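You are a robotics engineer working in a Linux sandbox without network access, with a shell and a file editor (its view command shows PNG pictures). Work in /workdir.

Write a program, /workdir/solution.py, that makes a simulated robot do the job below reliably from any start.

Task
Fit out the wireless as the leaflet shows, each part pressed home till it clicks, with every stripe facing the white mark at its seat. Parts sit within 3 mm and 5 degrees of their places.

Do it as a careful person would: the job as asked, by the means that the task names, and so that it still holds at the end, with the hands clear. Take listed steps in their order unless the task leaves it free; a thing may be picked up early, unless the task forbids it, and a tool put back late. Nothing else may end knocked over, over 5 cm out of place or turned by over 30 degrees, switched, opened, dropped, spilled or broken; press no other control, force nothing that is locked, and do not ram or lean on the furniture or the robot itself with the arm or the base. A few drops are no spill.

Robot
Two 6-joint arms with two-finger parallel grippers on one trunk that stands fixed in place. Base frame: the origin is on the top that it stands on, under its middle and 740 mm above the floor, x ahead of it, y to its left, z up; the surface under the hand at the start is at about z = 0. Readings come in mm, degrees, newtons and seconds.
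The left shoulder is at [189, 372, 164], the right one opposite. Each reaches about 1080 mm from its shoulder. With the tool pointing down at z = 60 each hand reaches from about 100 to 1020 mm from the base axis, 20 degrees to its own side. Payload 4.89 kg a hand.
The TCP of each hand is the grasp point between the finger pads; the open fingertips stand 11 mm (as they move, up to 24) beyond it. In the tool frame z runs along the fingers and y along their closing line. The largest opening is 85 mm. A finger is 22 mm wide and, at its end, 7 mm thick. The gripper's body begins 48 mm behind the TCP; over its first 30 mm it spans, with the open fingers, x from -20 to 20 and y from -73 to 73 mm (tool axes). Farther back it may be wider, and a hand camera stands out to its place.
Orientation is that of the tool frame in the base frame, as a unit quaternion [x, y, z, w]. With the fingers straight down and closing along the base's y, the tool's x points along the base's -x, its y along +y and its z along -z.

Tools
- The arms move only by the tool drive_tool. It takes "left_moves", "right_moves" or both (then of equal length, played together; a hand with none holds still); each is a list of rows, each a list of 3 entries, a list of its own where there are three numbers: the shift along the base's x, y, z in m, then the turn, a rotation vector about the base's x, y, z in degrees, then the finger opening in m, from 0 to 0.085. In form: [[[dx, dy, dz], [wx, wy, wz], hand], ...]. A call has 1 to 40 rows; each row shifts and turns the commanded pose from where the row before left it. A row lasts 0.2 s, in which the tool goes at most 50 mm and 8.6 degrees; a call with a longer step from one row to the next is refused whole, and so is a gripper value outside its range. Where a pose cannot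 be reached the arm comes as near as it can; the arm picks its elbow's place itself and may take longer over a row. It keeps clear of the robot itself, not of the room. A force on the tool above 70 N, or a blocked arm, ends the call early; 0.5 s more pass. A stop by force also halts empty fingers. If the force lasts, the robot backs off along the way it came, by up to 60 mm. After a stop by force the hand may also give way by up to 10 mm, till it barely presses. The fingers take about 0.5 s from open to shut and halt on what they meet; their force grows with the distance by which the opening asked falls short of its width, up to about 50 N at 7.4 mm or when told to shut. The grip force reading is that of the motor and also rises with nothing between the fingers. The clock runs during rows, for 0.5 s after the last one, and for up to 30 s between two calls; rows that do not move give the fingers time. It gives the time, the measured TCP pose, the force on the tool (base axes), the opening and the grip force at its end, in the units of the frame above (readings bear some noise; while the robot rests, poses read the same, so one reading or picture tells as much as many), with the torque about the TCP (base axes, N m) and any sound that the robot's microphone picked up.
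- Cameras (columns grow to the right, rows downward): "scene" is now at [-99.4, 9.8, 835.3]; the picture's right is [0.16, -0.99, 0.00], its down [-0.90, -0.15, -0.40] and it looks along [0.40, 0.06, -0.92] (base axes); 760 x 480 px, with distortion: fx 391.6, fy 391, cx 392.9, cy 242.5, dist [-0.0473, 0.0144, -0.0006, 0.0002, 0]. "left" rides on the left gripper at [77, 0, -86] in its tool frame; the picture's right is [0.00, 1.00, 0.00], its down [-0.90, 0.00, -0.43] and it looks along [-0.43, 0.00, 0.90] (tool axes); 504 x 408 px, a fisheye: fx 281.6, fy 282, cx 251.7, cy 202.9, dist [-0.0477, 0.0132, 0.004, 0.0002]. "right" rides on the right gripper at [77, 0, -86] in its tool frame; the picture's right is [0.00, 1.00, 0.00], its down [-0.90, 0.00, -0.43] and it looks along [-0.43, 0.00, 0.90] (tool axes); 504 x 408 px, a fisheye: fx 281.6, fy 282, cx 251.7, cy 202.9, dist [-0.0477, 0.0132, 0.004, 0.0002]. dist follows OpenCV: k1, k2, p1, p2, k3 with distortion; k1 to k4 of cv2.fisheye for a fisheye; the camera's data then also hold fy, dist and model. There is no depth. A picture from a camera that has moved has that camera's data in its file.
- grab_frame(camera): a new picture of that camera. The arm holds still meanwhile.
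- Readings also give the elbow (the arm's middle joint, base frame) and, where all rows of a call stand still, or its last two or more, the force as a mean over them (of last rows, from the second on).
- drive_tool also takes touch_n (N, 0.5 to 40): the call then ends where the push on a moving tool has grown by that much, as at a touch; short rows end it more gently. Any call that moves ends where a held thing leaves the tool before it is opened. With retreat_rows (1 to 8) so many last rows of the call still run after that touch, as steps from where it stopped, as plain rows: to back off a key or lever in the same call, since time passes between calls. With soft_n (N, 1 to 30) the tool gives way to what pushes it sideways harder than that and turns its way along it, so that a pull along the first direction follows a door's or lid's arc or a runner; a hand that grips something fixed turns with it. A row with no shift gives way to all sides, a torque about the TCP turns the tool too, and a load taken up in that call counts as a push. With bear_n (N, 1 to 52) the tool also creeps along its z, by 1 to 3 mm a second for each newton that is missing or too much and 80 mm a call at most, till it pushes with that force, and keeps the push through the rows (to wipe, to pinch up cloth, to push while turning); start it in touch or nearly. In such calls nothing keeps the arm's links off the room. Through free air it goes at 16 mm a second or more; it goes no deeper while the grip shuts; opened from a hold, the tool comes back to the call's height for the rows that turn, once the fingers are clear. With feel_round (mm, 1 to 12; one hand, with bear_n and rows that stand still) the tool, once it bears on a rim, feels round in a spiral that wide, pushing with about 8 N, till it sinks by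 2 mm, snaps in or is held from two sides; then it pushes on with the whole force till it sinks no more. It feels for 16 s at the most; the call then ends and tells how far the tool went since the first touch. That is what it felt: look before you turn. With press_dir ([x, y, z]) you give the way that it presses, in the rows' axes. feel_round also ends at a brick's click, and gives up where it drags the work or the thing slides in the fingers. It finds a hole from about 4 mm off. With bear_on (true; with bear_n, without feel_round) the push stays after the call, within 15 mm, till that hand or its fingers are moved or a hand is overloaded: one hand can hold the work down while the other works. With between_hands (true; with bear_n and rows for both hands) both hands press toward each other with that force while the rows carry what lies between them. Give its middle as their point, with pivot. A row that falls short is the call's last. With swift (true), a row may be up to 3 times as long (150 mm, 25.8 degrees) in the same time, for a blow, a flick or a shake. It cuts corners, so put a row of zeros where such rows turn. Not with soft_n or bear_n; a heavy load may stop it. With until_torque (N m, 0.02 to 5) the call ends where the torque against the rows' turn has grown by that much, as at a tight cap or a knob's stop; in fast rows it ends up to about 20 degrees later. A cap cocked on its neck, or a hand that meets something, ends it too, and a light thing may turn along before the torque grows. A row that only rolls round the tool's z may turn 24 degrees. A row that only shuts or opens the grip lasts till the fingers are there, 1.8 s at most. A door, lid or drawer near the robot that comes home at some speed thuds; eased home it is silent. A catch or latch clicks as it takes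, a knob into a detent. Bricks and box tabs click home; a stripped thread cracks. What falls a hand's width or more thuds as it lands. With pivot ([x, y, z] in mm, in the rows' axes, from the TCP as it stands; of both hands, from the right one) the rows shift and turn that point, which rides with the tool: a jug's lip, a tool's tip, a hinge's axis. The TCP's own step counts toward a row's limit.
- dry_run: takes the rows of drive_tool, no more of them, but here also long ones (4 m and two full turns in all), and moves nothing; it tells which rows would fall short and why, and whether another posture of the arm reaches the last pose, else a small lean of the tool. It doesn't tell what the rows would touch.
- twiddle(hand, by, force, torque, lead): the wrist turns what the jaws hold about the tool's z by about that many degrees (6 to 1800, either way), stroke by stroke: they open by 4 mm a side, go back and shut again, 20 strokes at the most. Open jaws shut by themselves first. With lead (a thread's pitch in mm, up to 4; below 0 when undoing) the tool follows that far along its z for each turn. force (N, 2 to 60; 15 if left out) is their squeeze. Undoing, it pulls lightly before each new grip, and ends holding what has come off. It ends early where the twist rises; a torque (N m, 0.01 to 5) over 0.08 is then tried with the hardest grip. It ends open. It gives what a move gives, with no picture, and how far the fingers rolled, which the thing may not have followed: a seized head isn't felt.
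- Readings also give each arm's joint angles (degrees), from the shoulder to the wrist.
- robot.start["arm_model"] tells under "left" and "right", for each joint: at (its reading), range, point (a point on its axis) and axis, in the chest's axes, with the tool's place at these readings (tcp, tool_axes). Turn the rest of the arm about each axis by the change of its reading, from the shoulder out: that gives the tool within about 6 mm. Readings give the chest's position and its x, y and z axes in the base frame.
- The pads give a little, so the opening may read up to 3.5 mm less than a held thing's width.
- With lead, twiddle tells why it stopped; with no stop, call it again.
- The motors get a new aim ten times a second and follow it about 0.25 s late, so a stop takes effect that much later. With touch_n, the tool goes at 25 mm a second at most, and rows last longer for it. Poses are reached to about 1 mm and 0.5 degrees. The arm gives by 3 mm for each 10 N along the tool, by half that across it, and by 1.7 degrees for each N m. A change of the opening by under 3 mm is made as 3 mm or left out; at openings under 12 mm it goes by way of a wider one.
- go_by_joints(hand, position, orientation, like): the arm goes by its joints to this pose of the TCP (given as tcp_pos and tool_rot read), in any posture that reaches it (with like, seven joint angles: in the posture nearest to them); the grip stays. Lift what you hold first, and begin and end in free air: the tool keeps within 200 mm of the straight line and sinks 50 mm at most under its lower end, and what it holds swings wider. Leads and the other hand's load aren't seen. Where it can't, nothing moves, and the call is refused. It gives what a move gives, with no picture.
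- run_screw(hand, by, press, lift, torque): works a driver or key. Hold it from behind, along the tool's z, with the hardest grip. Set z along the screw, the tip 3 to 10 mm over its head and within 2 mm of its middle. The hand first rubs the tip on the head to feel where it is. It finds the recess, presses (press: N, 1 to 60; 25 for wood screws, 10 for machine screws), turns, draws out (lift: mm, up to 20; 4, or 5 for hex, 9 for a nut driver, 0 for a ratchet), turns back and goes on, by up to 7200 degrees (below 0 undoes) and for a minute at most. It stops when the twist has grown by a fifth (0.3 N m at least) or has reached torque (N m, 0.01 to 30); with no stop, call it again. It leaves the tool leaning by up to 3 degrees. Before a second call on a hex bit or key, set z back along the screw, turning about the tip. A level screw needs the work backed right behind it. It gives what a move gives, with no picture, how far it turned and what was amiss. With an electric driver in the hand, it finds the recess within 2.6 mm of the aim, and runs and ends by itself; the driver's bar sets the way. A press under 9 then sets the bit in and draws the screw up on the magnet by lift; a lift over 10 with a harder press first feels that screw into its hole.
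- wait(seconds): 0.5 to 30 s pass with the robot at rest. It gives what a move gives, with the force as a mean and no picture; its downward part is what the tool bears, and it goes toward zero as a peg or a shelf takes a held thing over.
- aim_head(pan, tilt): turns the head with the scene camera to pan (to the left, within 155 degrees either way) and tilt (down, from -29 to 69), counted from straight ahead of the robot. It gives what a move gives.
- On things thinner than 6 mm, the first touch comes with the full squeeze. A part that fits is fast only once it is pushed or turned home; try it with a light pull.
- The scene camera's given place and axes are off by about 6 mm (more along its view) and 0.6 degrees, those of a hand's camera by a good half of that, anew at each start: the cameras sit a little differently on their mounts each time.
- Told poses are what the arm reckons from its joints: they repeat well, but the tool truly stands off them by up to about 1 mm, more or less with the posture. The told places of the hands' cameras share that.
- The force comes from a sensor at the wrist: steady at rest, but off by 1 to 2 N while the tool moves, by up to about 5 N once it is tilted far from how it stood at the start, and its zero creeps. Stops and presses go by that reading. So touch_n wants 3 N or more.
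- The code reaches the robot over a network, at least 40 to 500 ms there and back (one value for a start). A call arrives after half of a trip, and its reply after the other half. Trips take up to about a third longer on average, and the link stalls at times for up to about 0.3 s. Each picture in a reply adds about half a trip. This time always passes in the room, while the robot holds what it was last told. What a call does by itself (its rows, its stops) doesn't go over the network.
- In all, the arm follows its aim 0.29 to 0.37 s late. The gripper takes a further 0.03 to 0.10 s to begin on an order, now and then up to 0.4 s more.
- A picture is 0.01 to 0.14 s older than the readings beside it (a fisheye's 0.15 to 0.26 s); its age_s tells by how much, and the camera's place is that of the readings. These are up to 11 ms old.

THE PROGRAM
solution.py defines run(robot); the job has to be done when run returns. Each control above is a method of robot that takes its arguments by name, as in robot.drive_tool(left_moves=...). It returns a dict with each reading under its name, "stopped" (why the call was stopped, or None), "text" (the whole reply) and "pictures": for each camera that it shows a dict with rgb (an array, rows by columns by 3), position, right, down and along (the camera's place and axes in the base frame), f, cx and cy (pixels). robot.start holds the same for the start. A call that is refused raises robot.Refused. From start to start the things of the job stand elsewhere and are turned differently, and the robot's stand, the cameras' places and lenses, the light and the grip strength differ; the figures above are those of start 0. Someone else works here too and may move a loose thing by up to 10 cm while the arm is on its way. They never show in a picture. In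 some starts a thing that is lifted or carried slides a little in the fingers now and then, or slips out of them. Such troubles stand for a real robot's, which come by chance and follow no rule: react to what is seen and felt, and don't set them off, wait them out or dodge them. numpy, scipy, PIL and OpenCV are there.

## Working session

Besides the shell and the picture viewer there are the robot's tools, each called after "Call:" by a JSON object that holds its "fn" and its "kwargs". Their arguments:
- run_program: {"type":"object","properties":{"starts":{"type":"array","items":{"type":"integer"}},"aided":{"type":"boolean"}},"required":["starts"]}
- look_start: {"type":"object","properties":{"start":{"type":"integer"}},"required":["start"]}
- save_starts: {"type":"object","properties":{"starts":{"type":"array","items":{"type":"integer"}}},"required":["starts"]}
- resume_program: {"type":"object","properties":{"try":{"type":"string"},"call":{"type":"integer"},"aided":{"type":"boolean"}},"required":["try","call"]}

Start 0 reads:
time: 0.0
left_tcp_pos: [332.9, 769.8, 304.5]
left_tool_rot: [0.0, 1.0, 0.0, 0.0]
left_wrist_force: [0.0, 0.0, 0.0]
left_torque: [0.0, 0.0, 0.0]
left_width: 85.3
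left_grasp_force: 0.1
left_joint angles: [-69.6, -9.1, 0.0, 104.6, 95.5, 90.0, -69.6]
left_elbow: [43.1, 354.1, 583.9]
right_tcp_pos: [474.1, 24.1, 291.6]
right_tool_rot: [0.0, 1.0, 0.0, 0.0]
right_wrist_force: [0.0, 0.0, 0.0]
right_torque: [0.0, 0.0, 0.0]
right_width: 85.3
right_grasp_force: 0.0
right_joint angles: [34.2, 13.9, 0.0, 82.3, 96.3, 90.0, 34.2]
right_elbow: [141.2, -357.1, 577.0]
chest position: [-0.0, -0.1, 164.1]
chest axes: [[1.0, 0.0, 0.0], [0.0, 1.0, 0.0], [0.0, 0.0, 1.0]]
head pan, tilt: [9.2, 66.3]
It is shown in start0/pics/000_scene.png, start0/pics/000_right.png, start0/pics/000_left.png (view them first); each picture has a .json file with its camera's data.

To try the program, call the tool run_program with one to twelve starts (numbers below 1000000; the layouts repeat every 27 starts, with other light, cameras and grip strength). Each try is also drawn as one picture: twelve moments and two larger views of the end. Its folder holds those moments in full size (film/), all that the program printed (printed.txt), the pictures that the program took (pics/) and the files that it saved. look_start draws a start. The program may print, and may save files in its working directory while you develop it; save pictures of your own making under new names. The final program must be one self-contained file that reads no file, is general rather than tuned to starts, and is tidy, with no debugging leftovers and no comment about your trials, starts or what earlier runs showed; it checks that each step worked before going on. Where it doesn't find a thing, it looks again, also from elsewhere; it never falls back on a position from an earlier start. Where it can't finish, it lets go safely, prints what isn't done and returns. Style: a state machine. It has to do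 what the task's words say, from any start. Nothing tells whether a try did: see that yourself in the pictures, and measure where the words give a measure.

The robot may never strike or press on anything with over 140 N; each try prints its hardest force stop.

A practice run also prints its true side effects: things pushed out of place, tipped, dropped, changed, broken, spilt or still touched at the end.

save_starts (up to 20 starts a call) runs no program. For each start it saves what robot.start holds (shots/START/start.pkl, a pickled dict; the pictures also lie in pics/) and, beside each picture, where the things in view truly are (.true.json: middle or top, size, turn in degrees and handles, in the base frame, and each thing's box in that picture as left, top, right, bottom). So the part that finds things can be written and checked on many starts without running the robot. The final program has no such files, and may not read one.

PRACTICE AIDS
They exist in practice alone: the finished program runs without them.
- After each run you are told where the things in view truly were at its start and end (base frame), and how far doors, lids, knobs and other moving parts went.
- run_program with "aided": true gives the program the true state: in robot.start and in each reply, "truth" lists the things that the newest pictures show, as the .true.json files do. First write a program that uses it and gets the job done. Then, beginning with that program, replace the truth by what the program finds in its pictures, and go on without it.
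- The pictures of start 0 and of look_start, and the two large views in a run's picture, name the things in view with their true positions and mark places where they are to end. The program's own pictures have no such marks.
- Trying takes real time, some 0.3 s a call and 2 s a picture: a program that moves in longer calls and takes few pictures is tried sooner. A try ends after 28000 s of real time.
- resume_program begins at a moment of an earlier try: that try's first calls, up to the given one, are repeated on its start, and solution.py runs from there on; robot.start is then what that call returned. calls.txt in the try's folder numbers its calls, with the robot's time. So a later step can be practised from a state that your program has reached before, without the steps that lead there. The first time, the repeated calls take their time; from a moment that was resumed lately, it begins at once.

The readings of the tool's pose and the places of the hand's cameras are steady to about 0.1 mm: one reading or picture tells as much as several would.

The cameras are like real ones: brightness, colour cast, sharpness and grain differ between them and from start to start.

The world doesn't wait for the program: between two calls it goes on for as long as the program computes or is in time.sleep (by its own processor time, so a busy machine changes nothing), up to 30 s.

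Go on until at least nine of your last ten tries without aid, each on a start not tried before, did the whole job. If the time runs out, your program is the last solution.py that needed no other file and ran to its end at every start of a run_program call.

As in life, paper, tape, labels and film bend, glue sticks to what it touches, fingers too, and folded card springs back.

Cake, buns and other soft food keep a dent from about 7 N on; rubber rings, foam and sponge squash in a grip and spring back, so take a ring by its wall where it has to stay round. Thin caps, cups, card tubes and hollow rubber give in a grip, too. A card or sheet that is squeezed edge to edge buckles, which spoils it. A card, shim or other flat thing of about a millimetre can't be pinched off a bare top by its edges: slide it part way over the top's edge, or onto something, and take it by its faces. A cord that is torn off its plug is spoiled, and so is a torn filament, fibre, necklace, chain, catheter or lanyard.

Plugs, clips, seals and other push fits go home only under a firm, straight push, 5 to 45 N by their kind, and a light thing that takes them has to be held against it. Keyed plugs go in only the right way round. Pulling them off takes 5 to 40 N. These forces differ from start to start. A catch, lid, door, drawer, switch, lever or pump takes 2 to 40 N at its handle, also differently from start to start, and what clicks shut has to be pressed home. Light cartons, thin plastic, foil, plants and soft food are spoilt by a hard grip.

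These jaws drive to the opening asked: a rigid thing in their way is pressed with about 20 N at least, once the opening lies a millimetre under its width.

```bash
cd /workdir; ls -laR . | head -60; cat start0/pics/*.json | head -150; nproc; free -g
```

```text
.:
total 16
drwxr-xr-x  4 agent agent 4096 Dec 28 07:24 .
drwxr-xr-x 22 root  root  4096 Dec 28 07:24 ..
drwxr-xr-x  2 agent agent 4096 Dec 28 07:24 pics
drwxr-xr-x  3 agent agent 4096 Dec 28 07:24 start0

./pics:
total 8
drwxr-xr-x 2 agent agent 4096 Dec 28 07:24 .
drwxr-xr-x 4 agent agent 4096 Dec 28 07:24 ..

./start0:
total 12
drwxr-xr-x 3 agent agent 4096 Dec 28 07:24 .
drwxr-xr-x 4 agent agent 4096 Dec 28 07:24 ..
drwxr-xr-x 2 agent agent 4096 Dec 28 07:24 pics

./start0/pics:
total 1068
drwxr-xr-x 2 agent agent   4096 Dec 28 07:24 .
drwxr-xr-x 3 agent agent   4096 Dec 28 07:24 ..
-rw-r--r-- 1 agent agent    267 Jan  1  1970 000_left.json
-rw-r--r-- 1 agent agent 267979 Jan  1  1970 000_left.png
-rw-r--r-- 1 agent agent    264 Jan  1  1970 000_right.json
-rw-r--r-- 1 agent agent 281013 Jan  1  1970 000_right.png
-rw-r--r-- 1 agent agent    270 Jan  1  1970 000_scene.json
-rw-r--r-- 1 agent agent 518030 Jan  1  1970 000_scene.png
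{"position": [255.9, 770.1, 391.0], "right": [0.0008, 1.0, 0.0005], "down": [0.9021, -0.0009, 0.4314], "along": [0.4314, 0.0001, -0.9021], "f": 281.6, "cx": 251.7, "cy": 202.9, "fy": 282.0, "dist": [-0.0477, 0.0132, 0.004, 0.0002], "model": "fisheye", "age_s": 0.182}{"position": [397.6, 22.9, 378.4], "right": [0.0008, 1.0, 0.0], "down": [0.9025, -0.0008, 0.4307], "along": [0.4307, -0.0003, -0.9025], "f": 281.6, "cx": 251.7, "cy": 202.9, "fy": 282.0, "dist": [-0.0477, 0.0132, 0.004, 0.0002], "model": "fisheye", "age_s": 0.253}{"position": [-99.4, 9.8, 835.3], "right": [0.1592, -0.9872, 0.0], "down": [-0.9039, -0.1458, -0.4021], "along": [0.397, 0.064, -0.9156], "f": 391.6, "cx": 392.9, "cy": 242.5, "fy": 391.0, "dist": [-0.0473, 0.0144, -0.0006, 0.0002, 0], "model": "radial", "age_s": 0.082}2
               total        used        free      shared  buff/cache   available
Mem:               3           0           3           0           0           3
Swap:              0           0           0
```

View /workdir/start0/pics/000_scene.png

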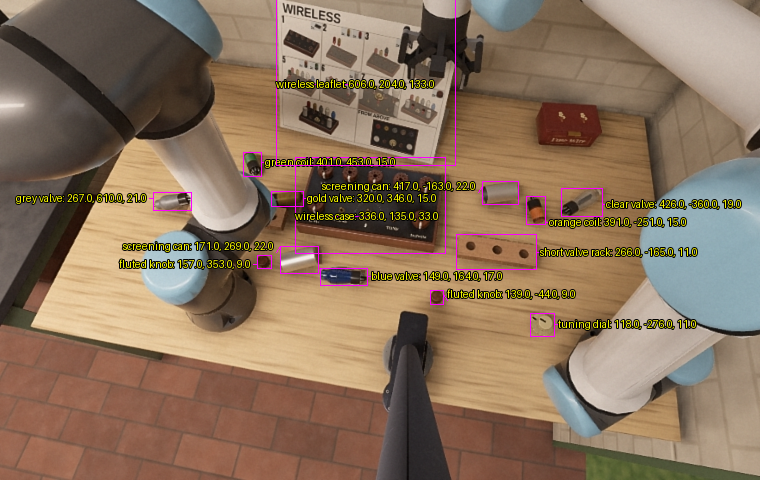

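View /workdir/start0/pics/000_right.png

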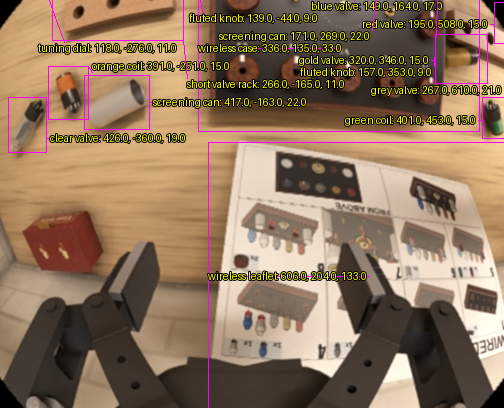

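View /workdir/start0/pics/000_left.png

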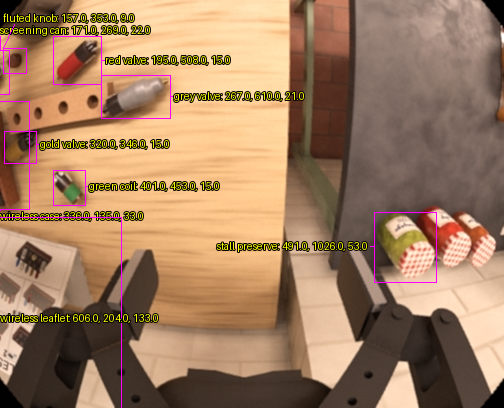

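Call:
{"fn": "save_starts", "kwargs": {"starts": [0,1,2,3,4,5,6,7,8,9,10,11,12,13]}}

```text
shots/0: start.pkl, pics/000_scene.true.json, pics/000_right.true.json, pics/000_left.true.json
shots/1: start.pkl, pics/000_scene.true.json, pics/000_right.true.json, pics/000_left.true.json
shots/2: start.pkl, pics/000_scene.true.json, pics/000_right.true.json, pics/000_left.true.json
shots/3: start.pkl, pics/000_scene.true.json, pics/000_right.true.json, pics/000_left.true.json
shots/4: start.pkl, pics/000_scene.true.json, pics/000_right.true.json, pics/000_left.true.json
shots/5: start.pkl, pics/000_scene.true.json, pics/000_right.true.json, pics/000_left.true.json
shots/6: start.pkl, pics/000_scene.true.json, pics/000_right.true.json, pics/000_left.true.json
shots/7: start.pkl, pics/000_scene.true.json, pics/000_right.true.json, pics/000_left.true.json
shots/8: start.pkl, pics/000_scene.true.json, pics/000_right.true.json, pics/000_left.true.json
shots/9: start.pkl, pics/000_scene.true.json, pics/000_right.true.json, pics/000_left.true.json
shots/10: start.pkl, pics/000_scene.true.json, pics/000_right.true.json, pics/000_left.true.json
shots/11: start.pkl, pics/000_scene.true.json, pics/000_right.true.json, pics/000_left.true.json
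shots/12: start.pkl, pics/000_scene.true.json, pics/000_right.true.json, pics/000_left.true.json
shots/13: start.pkl, pics/000_scene.true.json, pics/000_right.true.json, pics/000_left.true.json
```

Call:
{"fn": "save_starts", "kwargs": {"starts": [14,15,16,17,18,19,20,21,22,23,24,25,26]}}

```text
shots/14: start.pkl, pics/000_scene.true.json, pics/000_right.true.json, pics/000_left.true.json
shots/15: start.pkl, pics/000_scene.true.json, pics/000_right.true.json, pics/000_left.true.json
shots/16: start.pkl, pics/000_scene.true.json, pics/000_right.true.json, pics/000_left.true.json
shots/17: start.pkl, pics/000_scene.true.json, pics/000_right.true.json, pics/000_left.true.json
shots/18: start.pkl, pics/000_scene.true.json, pics/000_right.true.json, pics/000_left.true.json
shots/19: start.pkl, pics/000_scene.true.json, pics/000_right.true.json, pics/000_left.true.json
shots/20: start.pkl, pics/000_scene.true.json, pics/000_right.true.json, pics/000_left.true.json
shots/21: start.pkl, pics/000_scene.true.json, pics/000_right.true.json, pics/000_left.true.json
shots/22: start.pkl, pics/000_scene.true.json, pics/000_right.true.json, pics/000_left.true.json
shots/23: start.pkl, pics/000_scene.true.json, pics/000_right.true.json, pics/000_left.true.json
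shots/24: start.pkl, pics/000_scene.true.json, pics/000_right.true.json, pics/000_left.true.json
shots/25: start.pkl, pics/000_scene.true.json, pics/000_right.true.json, pics/000_left.true.json
shots/26: start.pkl, pics/000_scene.true.json, pics/000_right.true.json, pics/000_left.true.json
```

```bash
cd /workdir; ls -R shots/0; cat shots/0/pics/000_scene.true.json; python3 -c "
import pickle
s=pickle.load(open('shots/0/start.pkl','rb'))
for k,v in s.items():
    if k=='pictures':
        for c,p in v.items(): print(c,{a:(b if a!='rgb' else b.shape) for a,b in p.items()})
    else: print(k,v)
"; python3 -V; pip list 2>/dev/null
```

```text
shots/0:
pics
start.pkl

shots/0/pics:
000_left.json
000_left.png
000_left.true.json
000_right.json
000_right.png
000_right.true.json
000_scene.json
000_scene.png
000_scene.true.json
{"time_s": 0.0, "things": [{"name": "wireless case", "centre": [336.0, 135.0, 33.0], "size": [320.0, 190.0, 66.0], "yaw": -90.0, "tilt": 0, "foot_top_z": [0.0, 66.0], "box": [295, 157, 445, 253]}, {"name": "red valve", "centre": [195.0, 508.0, 15.0], "size": [31.0, 31.0, 91.0], "yaw": 22.0, "tilt": 91, "foot_top_z": [-3.0, 34.0]}, {"name": "gold valve", "centre": [320.0, 346.0, 15.0], "size": [31.0, 31.0, 99.0], "yaw": 13.0, "tilt": 91, "foot_top_z": [-3.0, 34.0], "box": [271, 191, 303, 206]}, {"name": "grey valve", "centre": [267.0, 610.0, 21.0], "size": [37.0, 37.0, 106.0], "yaw": 56.0, "tilt": 97, "foot_top_z": [-7.0, 48.0], "box": [153, 192, 191, 210]}, {"name": "clear valve", "centre": [426.0, -360.0, 19.0], "size": [40.0, 40.0, 112.0], "yaw": 66.0, "tilt": 85, "foot_top_z": [-9.0, 46.0], "box": [561, 188, 602, 216]}, {"name": "blue valve", "centre": [149.0, 164.0, 17.0], "size": [37.0, 37.0, 102.0], "yaw": -154.0, "tilt": 87, "foot_top_z": [-7.0, 42.0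], "box": [320, 268, 367, 285]}, {"name": "green coil", "centre": [401.0, 453.0, 15.0], "size": [31.0, 31.0, 66.0], "yaw": 109.0, "tilt": 93, "foot_top_z": [-4.0, 35.0], "box": [243, 152, 261, 176]}, {"name": "screening can", "centre": [171.0, 269.0, 22.0], "size": [45.0, 45.0, 75.0], "yaw": 114.0, "tilt": 90, "foot_top_z": [0.0, 45.0], "box": [280, 246, 318, 273]}, {"name": "orange coil", "centre": [391.0, -251.0, 15.0], "size": [31.0, 31.0, 66.0], "yaw": -88.0, "tilt": 93, "foot_top_z": [-4.0, 35.0], "box": [526, 196, 545, 224]}, {"name": "screening can", "centre": [417.0, -163.0, 22.0], "size": [45.0, 45.0, 75.0], "yaw": 108.0, "tilt": 90, "foot_top_z": [0.0, 45.0], "box": [482, 181, 518, 204]}, {"name": "fluted knob", "centre": [157.0, 353.0, 9.0], "size": [26.0, 26.0, 18.0], "yaw": -176.0, "tilt": 0, "foot_top_z": [0.0, 18.0], "box": [257, 255, 271, 268]}, {"name": "fluted knob", "centre": [139.0, -44.0, 9.0], "size": [26.0, 26.0, 18.0], "yaw": 81.0, "tilt": 0, "foot_top_z": [0.0, 18.0], "box": [430, 290, 443, 304]}, {"name": "tuning dial", "centre": [118.0, -276.0, 11.0], "size": [48.0, 48.0, 21.0], "yaw": 154.0, "tilt": 0, "foot_top_z": [0.0, 21.0], "box": [530, 313, 554, 336]}, {"name": "wireless leaflet", "centre": [606.0, 204.0, 133.0], "size": [420.0, 193.0, 265.0], "yaw": -97.0, "tilt": 0, "foot_top_z": [0.0, 265.0], "box": [276, -2, 455, 165]}, {"name": "stall preserve", "centre": [491.0, 1026.0, 53.0], "size": [68.0, 68.0, 105.0], "yaw": -91.0, "tilt": 0, "foot_top_z": [0.0, 105.0]}, {"name": "short valve rack", "centre": [266.0, -165.0, 11.0], "size": [175.0, 50.0, 22.0], "yaw": -90.0, "tilt": 0, "foot_top_z": [0.0, 22.0], "box": [456, 234, 536, 269]}]}stopped None
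text time: 0.0
left_tcp_pos: [332.9, 769.8, 304.5]
left_tool_rot: [0.0, 1.0, 0.0, 0.0]
left_wrist_force: [0.0, 0.0, 0.0]
left_torque: [0.0, 0.0, 0.0]
left_width: 85.3
left_grasp_force: 0.1
left_joint angles: [-69.6, -9.1, 0.0, 104.6, 95.5, 90.0, -69.6]
left_elbow: [43.1, 354.1, 583.9]
right_tcp_pos: [474.1, 24.1, 291.6]
right_tool_rot: [0.0, 1.0, 0.0, 0.0]
right_wrist_force: [0.0, 0.0, 0.0]
right_torque: [0.0, 0.0, 0.0]
right_width: 85.3
right_grasp_force: 0.0
right_joint angles: [34.2, 13.9, 0.0, 82.3, 96.3, 90.0, 34.2]
right_elbow: [141.2, -357.1, 577.0]
chest position: [-0.0, -0.1, 164.1]
chest axes: [[1.0, 0.0, 0.0], [0.0, 1.0, 0.0], [0.0, 0.0, 1.0]]
head pan, tilt: [9.2, 66.3]
time 0.0
left_tcp_pos [332.9, 769.8, 304.5]
left_tool_rot [0.0, 1.0, 0.0, 0.0]
left_wrist_force [0.0, 0.0, 0.0]
left_torque [0.0, 0.0, 0.0]
left_width 85.3
left_grasp_force 0.1
left_joint angles [-69.6, -9.1, 0.0, 104.6, 95.5, 90.0, -69.6]
left_elbow [43.1, 354.1, 583.9]
right_tcp_pos [474.1, 24.1, 291.6]
right_tool_rot [0.0, 1.0, 0.0, 0.0]
right_wrist_force [0.0, 0.0, 0.0]
right_torque [0.0, 0.0, 0.0]
right_width 85.3
right_grasp_force 0.0
right_joint angles [34.2, 13.9, 0.0, 82.3, 96.3, 90.0, 34.2]
right_elbow [141.2, -357.1, 577.0]
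chest position [-0.0, -0.1, 164.1]
chest axes [[1.0, 0.0, 0.0], [0.0, 1.0, 0.0], [0.0, 0.0, 1.0]]
head pan, tilt [9.2, 66.3]
scene {'position': array([-99.4,   9.8, 835.3]), 'right': array([ 0.1592, -0.9872,  0.    ]), 'down': array([-0.9039, -0.1458, -0.4021]), 'along': array([ 0.397 ,  0.064 , -0.9156]), 'f': 391.6, 'cx': 392.9, 'cy': 242.5, 'fy': 391.0, 'dist': array([-0.0473,  0.0144, -0.0006,  0.0002,  0.    ]), 'model': 'radial', 'age_s': 0.082, 'rgb': (480, 760, 3)}
right {'position': array([397.6,  22.9, 378.4]), 'right': array([8.e-04, 1.e+00, 0.e+00]), 'down': array([ 9.025e-01, -8.000e-04,  4.307e-01]), 'along': array([ 4.307e-01, -3.000e-04, -9.025e-01]), 'f': 281.6, 'cx': 251.7, 'cy': 202.9, 'fy': 282.0, 'dist': array([-0.0477,  0.0132,  0.004 ,  0.0002]), 'model': 'fisheye', 'age_s': 0.253, 'rgb': (408, 504, 3)}
left {'position': array([255.9, 770.1, 391. ]), 'right': array([8.e-04, 1.e+00, 5.e-04]), 'down': array([ 9.021e-01, -9.000e-04,  4.314e-01]), 'along': array([ 4.314e-01,  1.000e-04, -9.021e-01]), 'f': 281.6, 'cx': 251.7, 'cy': 202.9, 'fy': 282.0, 'dist': array([-0.0477,  0.0132,  0.004 ,  0.0002]), 'model': 'fisheye', 'age_s': 0.182, 'rgb': (408, 504, 3)}
arm_model {'left': {'at': [-69.65, -9.12, 0.0, 104.58, 95.5, 89.96, -69.64], 'range': [[-170.0, 170.0], [-95.0, 112.0], [0.0, 0.0], [2.0, 164.0], [-66.0, 273.0], [-170.0, 170.0], [-175.0, 175.0]], 'point': [[60.0, 420.0, 0.0], [189.4, 372.0, 0.0], [189.4, 372.0, 0.0], [43.1, 354.4, 419.7], [178.9, 720.3, 382.4], [297.9, 676.1, 382.4], [332.8, 769.9, 282.5]], 'axis': [[0.0, 0.0, -1.0], [-0.9376, 0.3478, 0.0], [0.0, 0.0, 0.0], [-0.9376, 0.3478, 0.0], [0.9376, -0.3478, 0.0], [0.3478, 0.9376, 0.0007], [-0.0009, -0.0005, 1.0]], 'slides': [False, False, False, False, False, False, False], 'tcp': [332.9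, 770.0, 140.4], 'tool_axes': [[-1.0, -0.0002, -0.0009], [-0.0002, 1.0, 0.0005], [0.0009, 0.0005, -1.0]]}, 'right': {'at': [34.24, 13.95, 0.0, 82.34, 96.28, 90.01, 34.25], 'range': [[-170.0, 170.0], [-95.0, 112.0], [0.0, 0.0], [2.0, 164.0], [-66.0, 273.0], [-170.0, 170.0], [-175.0, 175.0]], 'point': [[60.0, -420.0, 0.0], [-17.7, -305.9, 0.0], [-17.7, -305.9, 0.0], [140.7, -356.6, 412.5], [462.8, -137.3, 369.6], [391.4, -32.3, 369.6], [474.1, 23.9, 269.6]], 'axis': [[0.0, 0.0, 1.0], [-0.5627, 0.8267, 0.0], [0.0, 0.0, 0.0], [-0.5627, 0.8267, 0.0], [0.5627, -0.8267, 0.0], [-0.8267, -0.5627, 0.0], [0.0001, -0.0001, -1.0]], 'slides': [False, False, False, False, False, False, False], 'tcp': [474.1, 23.9, 127.6], 'tool_axes': [[-1.0, 0.0001, -0.0001], [0.0001, 1.0, -0.0001], [0.0001, -0.0001, -1.0]]}}
Python 3.13.15
```

```bash
cd /workdir; python3 -c "
import numpy,scipy,cv2,PIL;print(numpy.__version__,scipy.__version__,cv2.__version__,PIL.__version__)
for m in ['torch','sklearn','skimage','numba','matplotlib','mujoco']:
    try: __import__(m); print(m,'yes')
    except Exception as e: print(m,'no')
"; which gcc g++ cc clang
mkdir -p v; python3 -c "
from PIL import Image
im=Image.open('shots/0/pics/000_scene.png'); im.crop((130,0,640,360)).resize((1530,1080),Image.LANCZOS).save('v/a.png')
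im=Image.open('shots/0/pics/000_right.png'); im.rotate(180).resize((1512,1224),Image.LANCZOS).save('v/b.png')
"
```

```text
2.3.5 1.16.1 4.12.0 12.3.0
torch no
sklearn no
skimage no
numba no
matplotlib no
mujoco yeswhich: no gcc in (/usr/local/sbin:/usr/local/bin:/usr/sbin:/usr/bin:/sbin:/bin)
which: no g++ in (/usr/local/sbin:/usr/local/bin:/usr/sbin:/usr/bin:/sbin:/bin)
which: no cc in (/usr/local/sbin:/usr/local/bin:/usr/sbin:/usr/bin:/sbin:/bin)
which: no clang in (/usr/local/sbin:/usr/local/bin:/usr/sbin:/usr/bin:/sbin:/bin)
```

View /workdir/v/a.png

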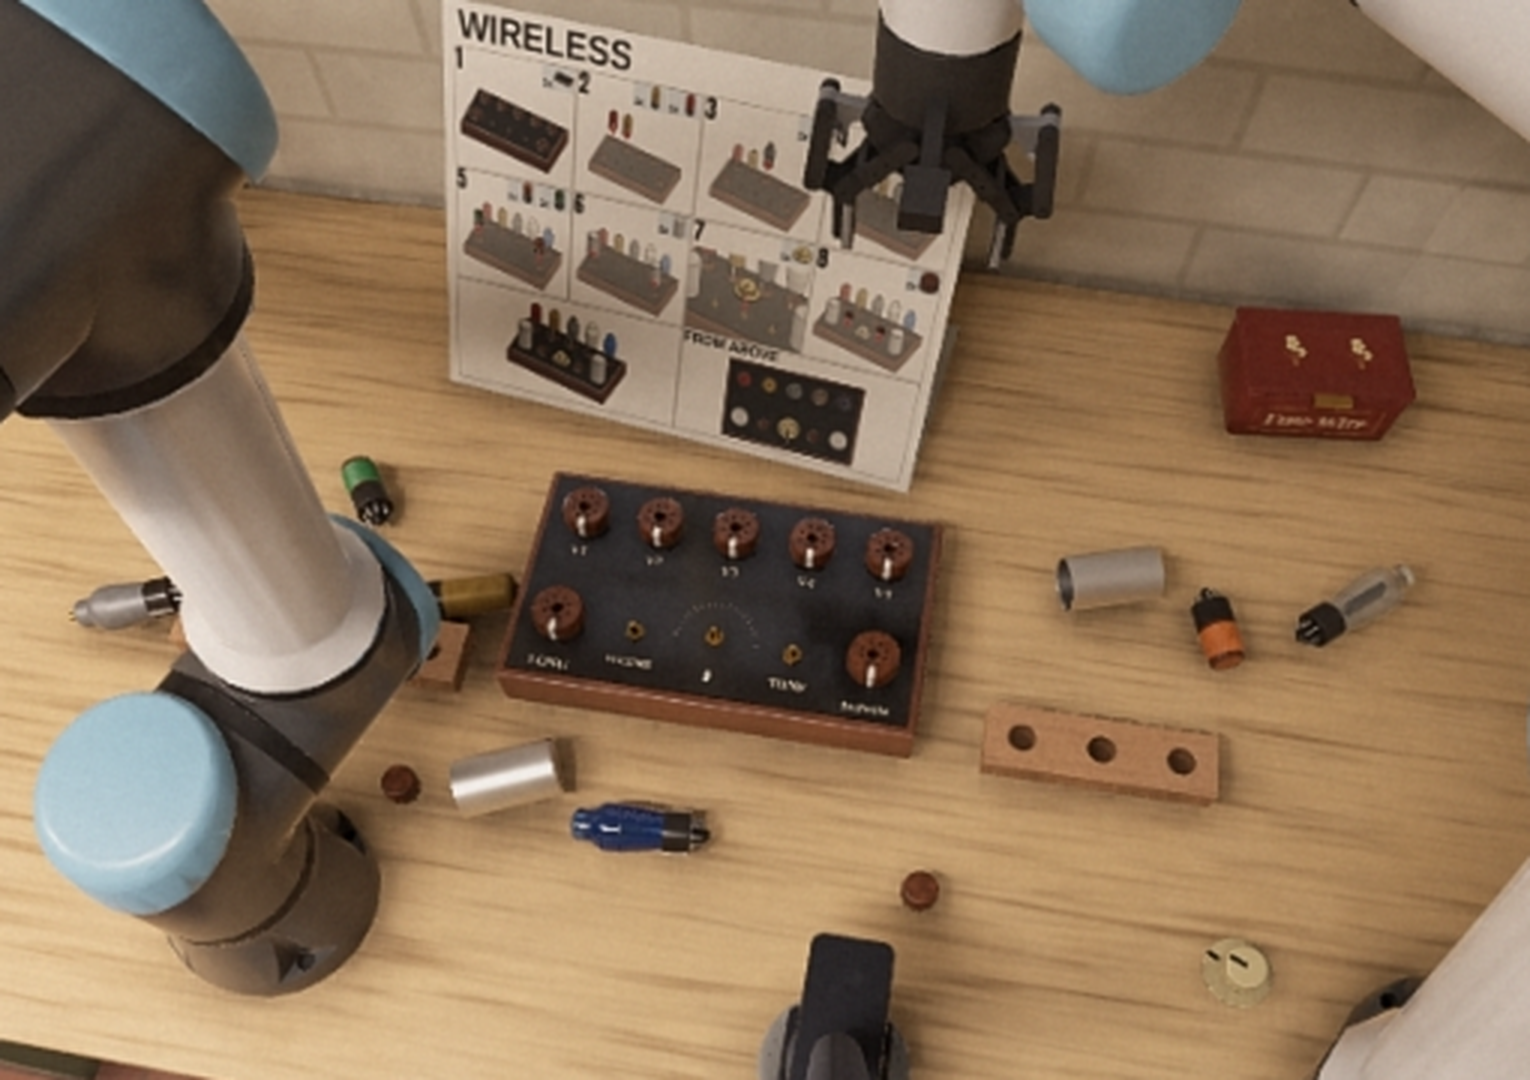

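View /workdir/v/b.png

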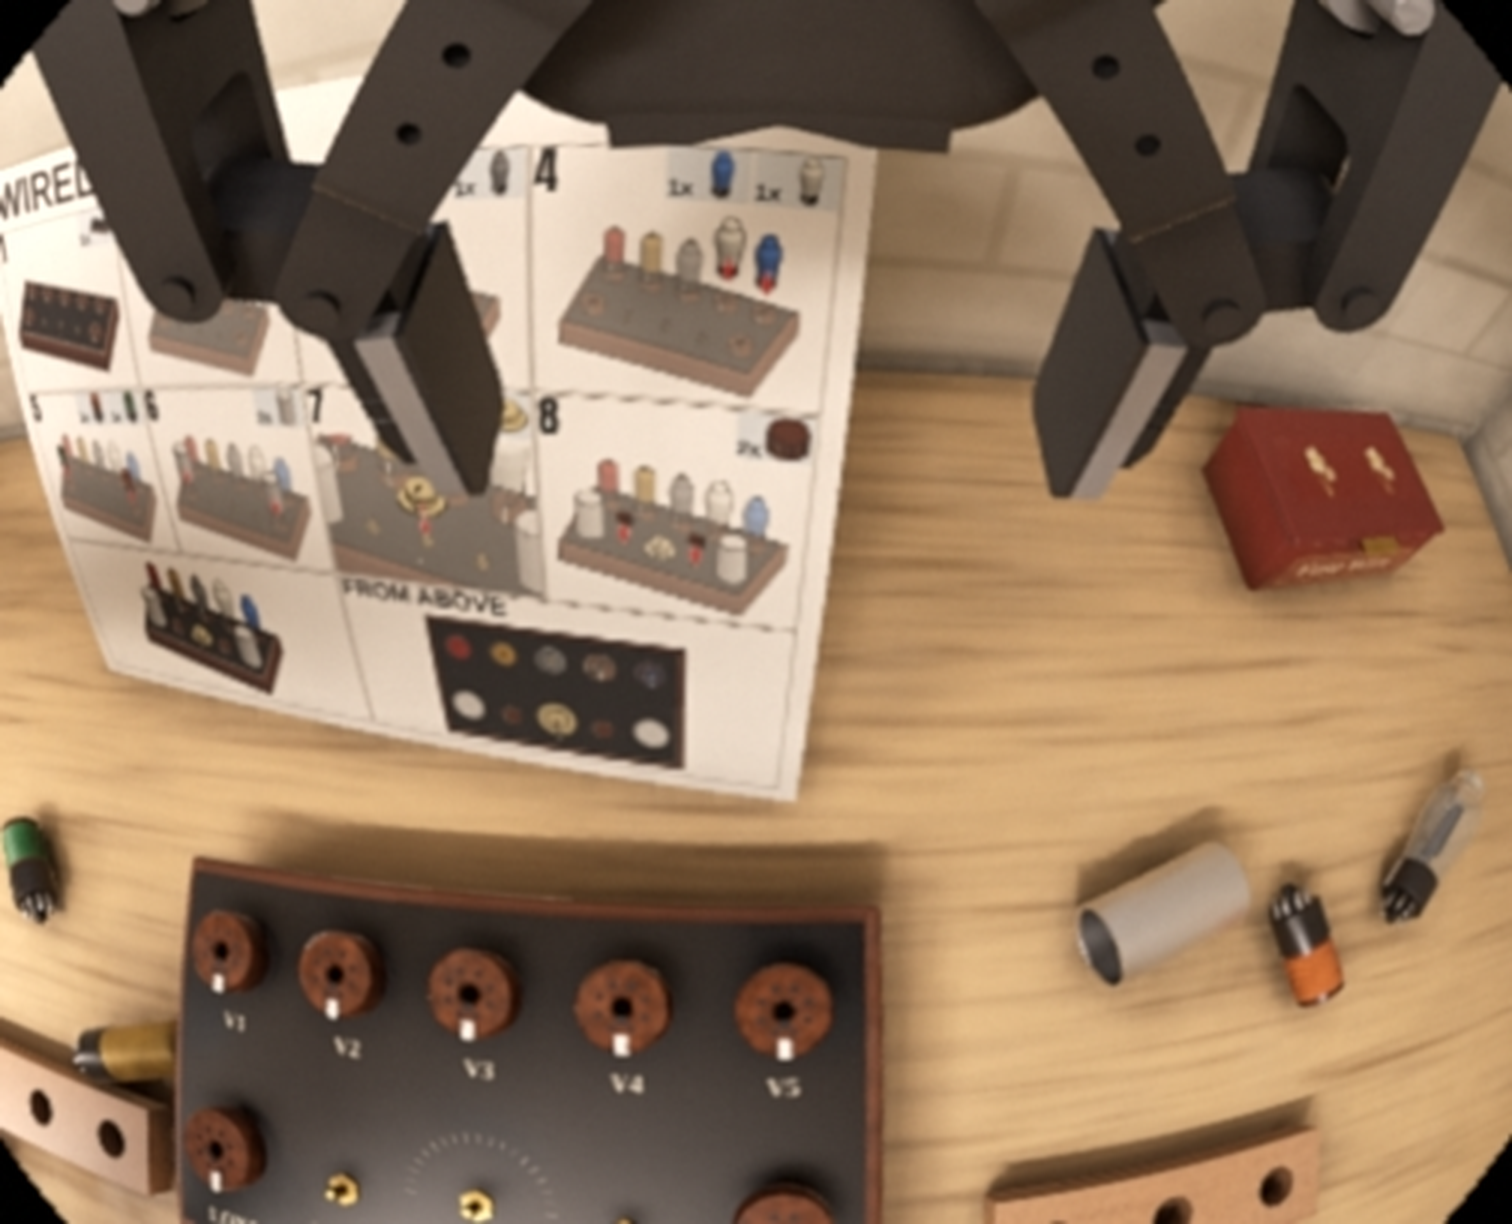

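```bash
cd /workdir; python3 -c "
from PIL import Image
for k in range(0,27,6):
    W=Image.new('RGB',(1520,1440))
    for i in range(6):
        if k+i<27: W.paste(Image.open(f'shots/{k+i}/pics/000_scene.png'),((i%2)*760,(i//2)*480))
    W.save(f'v/m{k}.png')
"
python3 - <<'E'
import json,pickle
for s in range(27):
    T={}
    for c in ['scene','left','right']:
        for t in json.load(open(f'shots/{s}/pics/000_{c}.true.json'))['things']:
            T[(t['name'],tuple(t['centre']))]=t
    st=pickle.load(open(f'shots/{s}/start.pkl','rb'))
    print('==',s,st['left_tcp_pos'],st['right_tcp_pos'],st['chest position'],st['head pan, tilt'],st['pictures']['scene']['position'])
    if s<4:
      for t in T.values(): print('  ',t['name'],t['centre'],t['size'],t['yaw'],t['tilt'],{k:v for k,v in t.items() if k not in('name','centre','size','yaw','tilt','foot_top_z','box')})
    else:
      for t in T.values():
        if 'wireless' in t['name'] or 'rack' in t['name']: print('  ',t['name'],t['centre'],t['size'],t['yaw'],t['tilt'])
      print('  ',[t['name'] for t in T.values()])
E
```

```text
== 0 [332.9, 769.8, 304.5] [474.1, 24.1, 291.6] [-0.0, -0.1, 164.1] [9.2, 66.3] [-99.4   9.8 835.3]
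   wireless case [336.0, 135.0, 33.0] [320.0, 190.0, 66.0] -90.0 0 {}
   red valve [195.0, 508.0, 15.0] [31.0, 31.0, 91.0] 22.0 91 {}
   gold valve [320.0, 346.0, 15.0] [31.0, 31.0, 99.0] 13.0 91 {}
   grey valve [267.0, 610.0, 21.0] [37.0, 37.0, 106.0] 56.0 97 {}
   clear valve [426.0, -360.0, 19.0] [40.0, 40.0, 112.0] 66.0 85 {}
   blue valve [149.0, 164.0, 17.0] [37.0, 37.0, 102.0] -154.0 87 {}
   green coil [401.0, 453.0, 15.0] [31.0, 31.0, 66.0] 109.0 93 {}
   screening can [171.0, 269.0, 22.0] [45.0, 45.0, 75.0] 114.0 90 {}
   orange coil [391.0, -251.0, 15.0] [31.0, 31.0, 66.0] -88.0 93 {}
   screening can [417.0, -163.0, 22.0] [45.0, 45.0, 75.0] 108.0 90 {}
   fluted knob [157.0, 353.0, 9.0] [26.0, 26.0, 18.0] -176.0 0 {}
   fluted knob [139.0, -44.0, 9.0] [26.0, 26.0, 18.0] 81.0 0 {}
   tuning dial [118.0, -276.0, 11.0] [48.0, 48.0, 21.0] 154.0 0 {}
   wireless leaflet [606.0, 204.0, 133.0] [420.0, 193.0, 265.0] -97.0 0 {}
   stall preserve [491.0, 1026.0, 53.0] [68.0, 68.0, 105.0] -91.0 0 {}
   short valve rack [266.0, -165.0, 11.0] [175.0, 50.0, 22.0] -90.0 0 {}Traceback (most recent call last):
  File "<stdin>", line 8, in <module>
KeyError: 'head pan, tilt'
```

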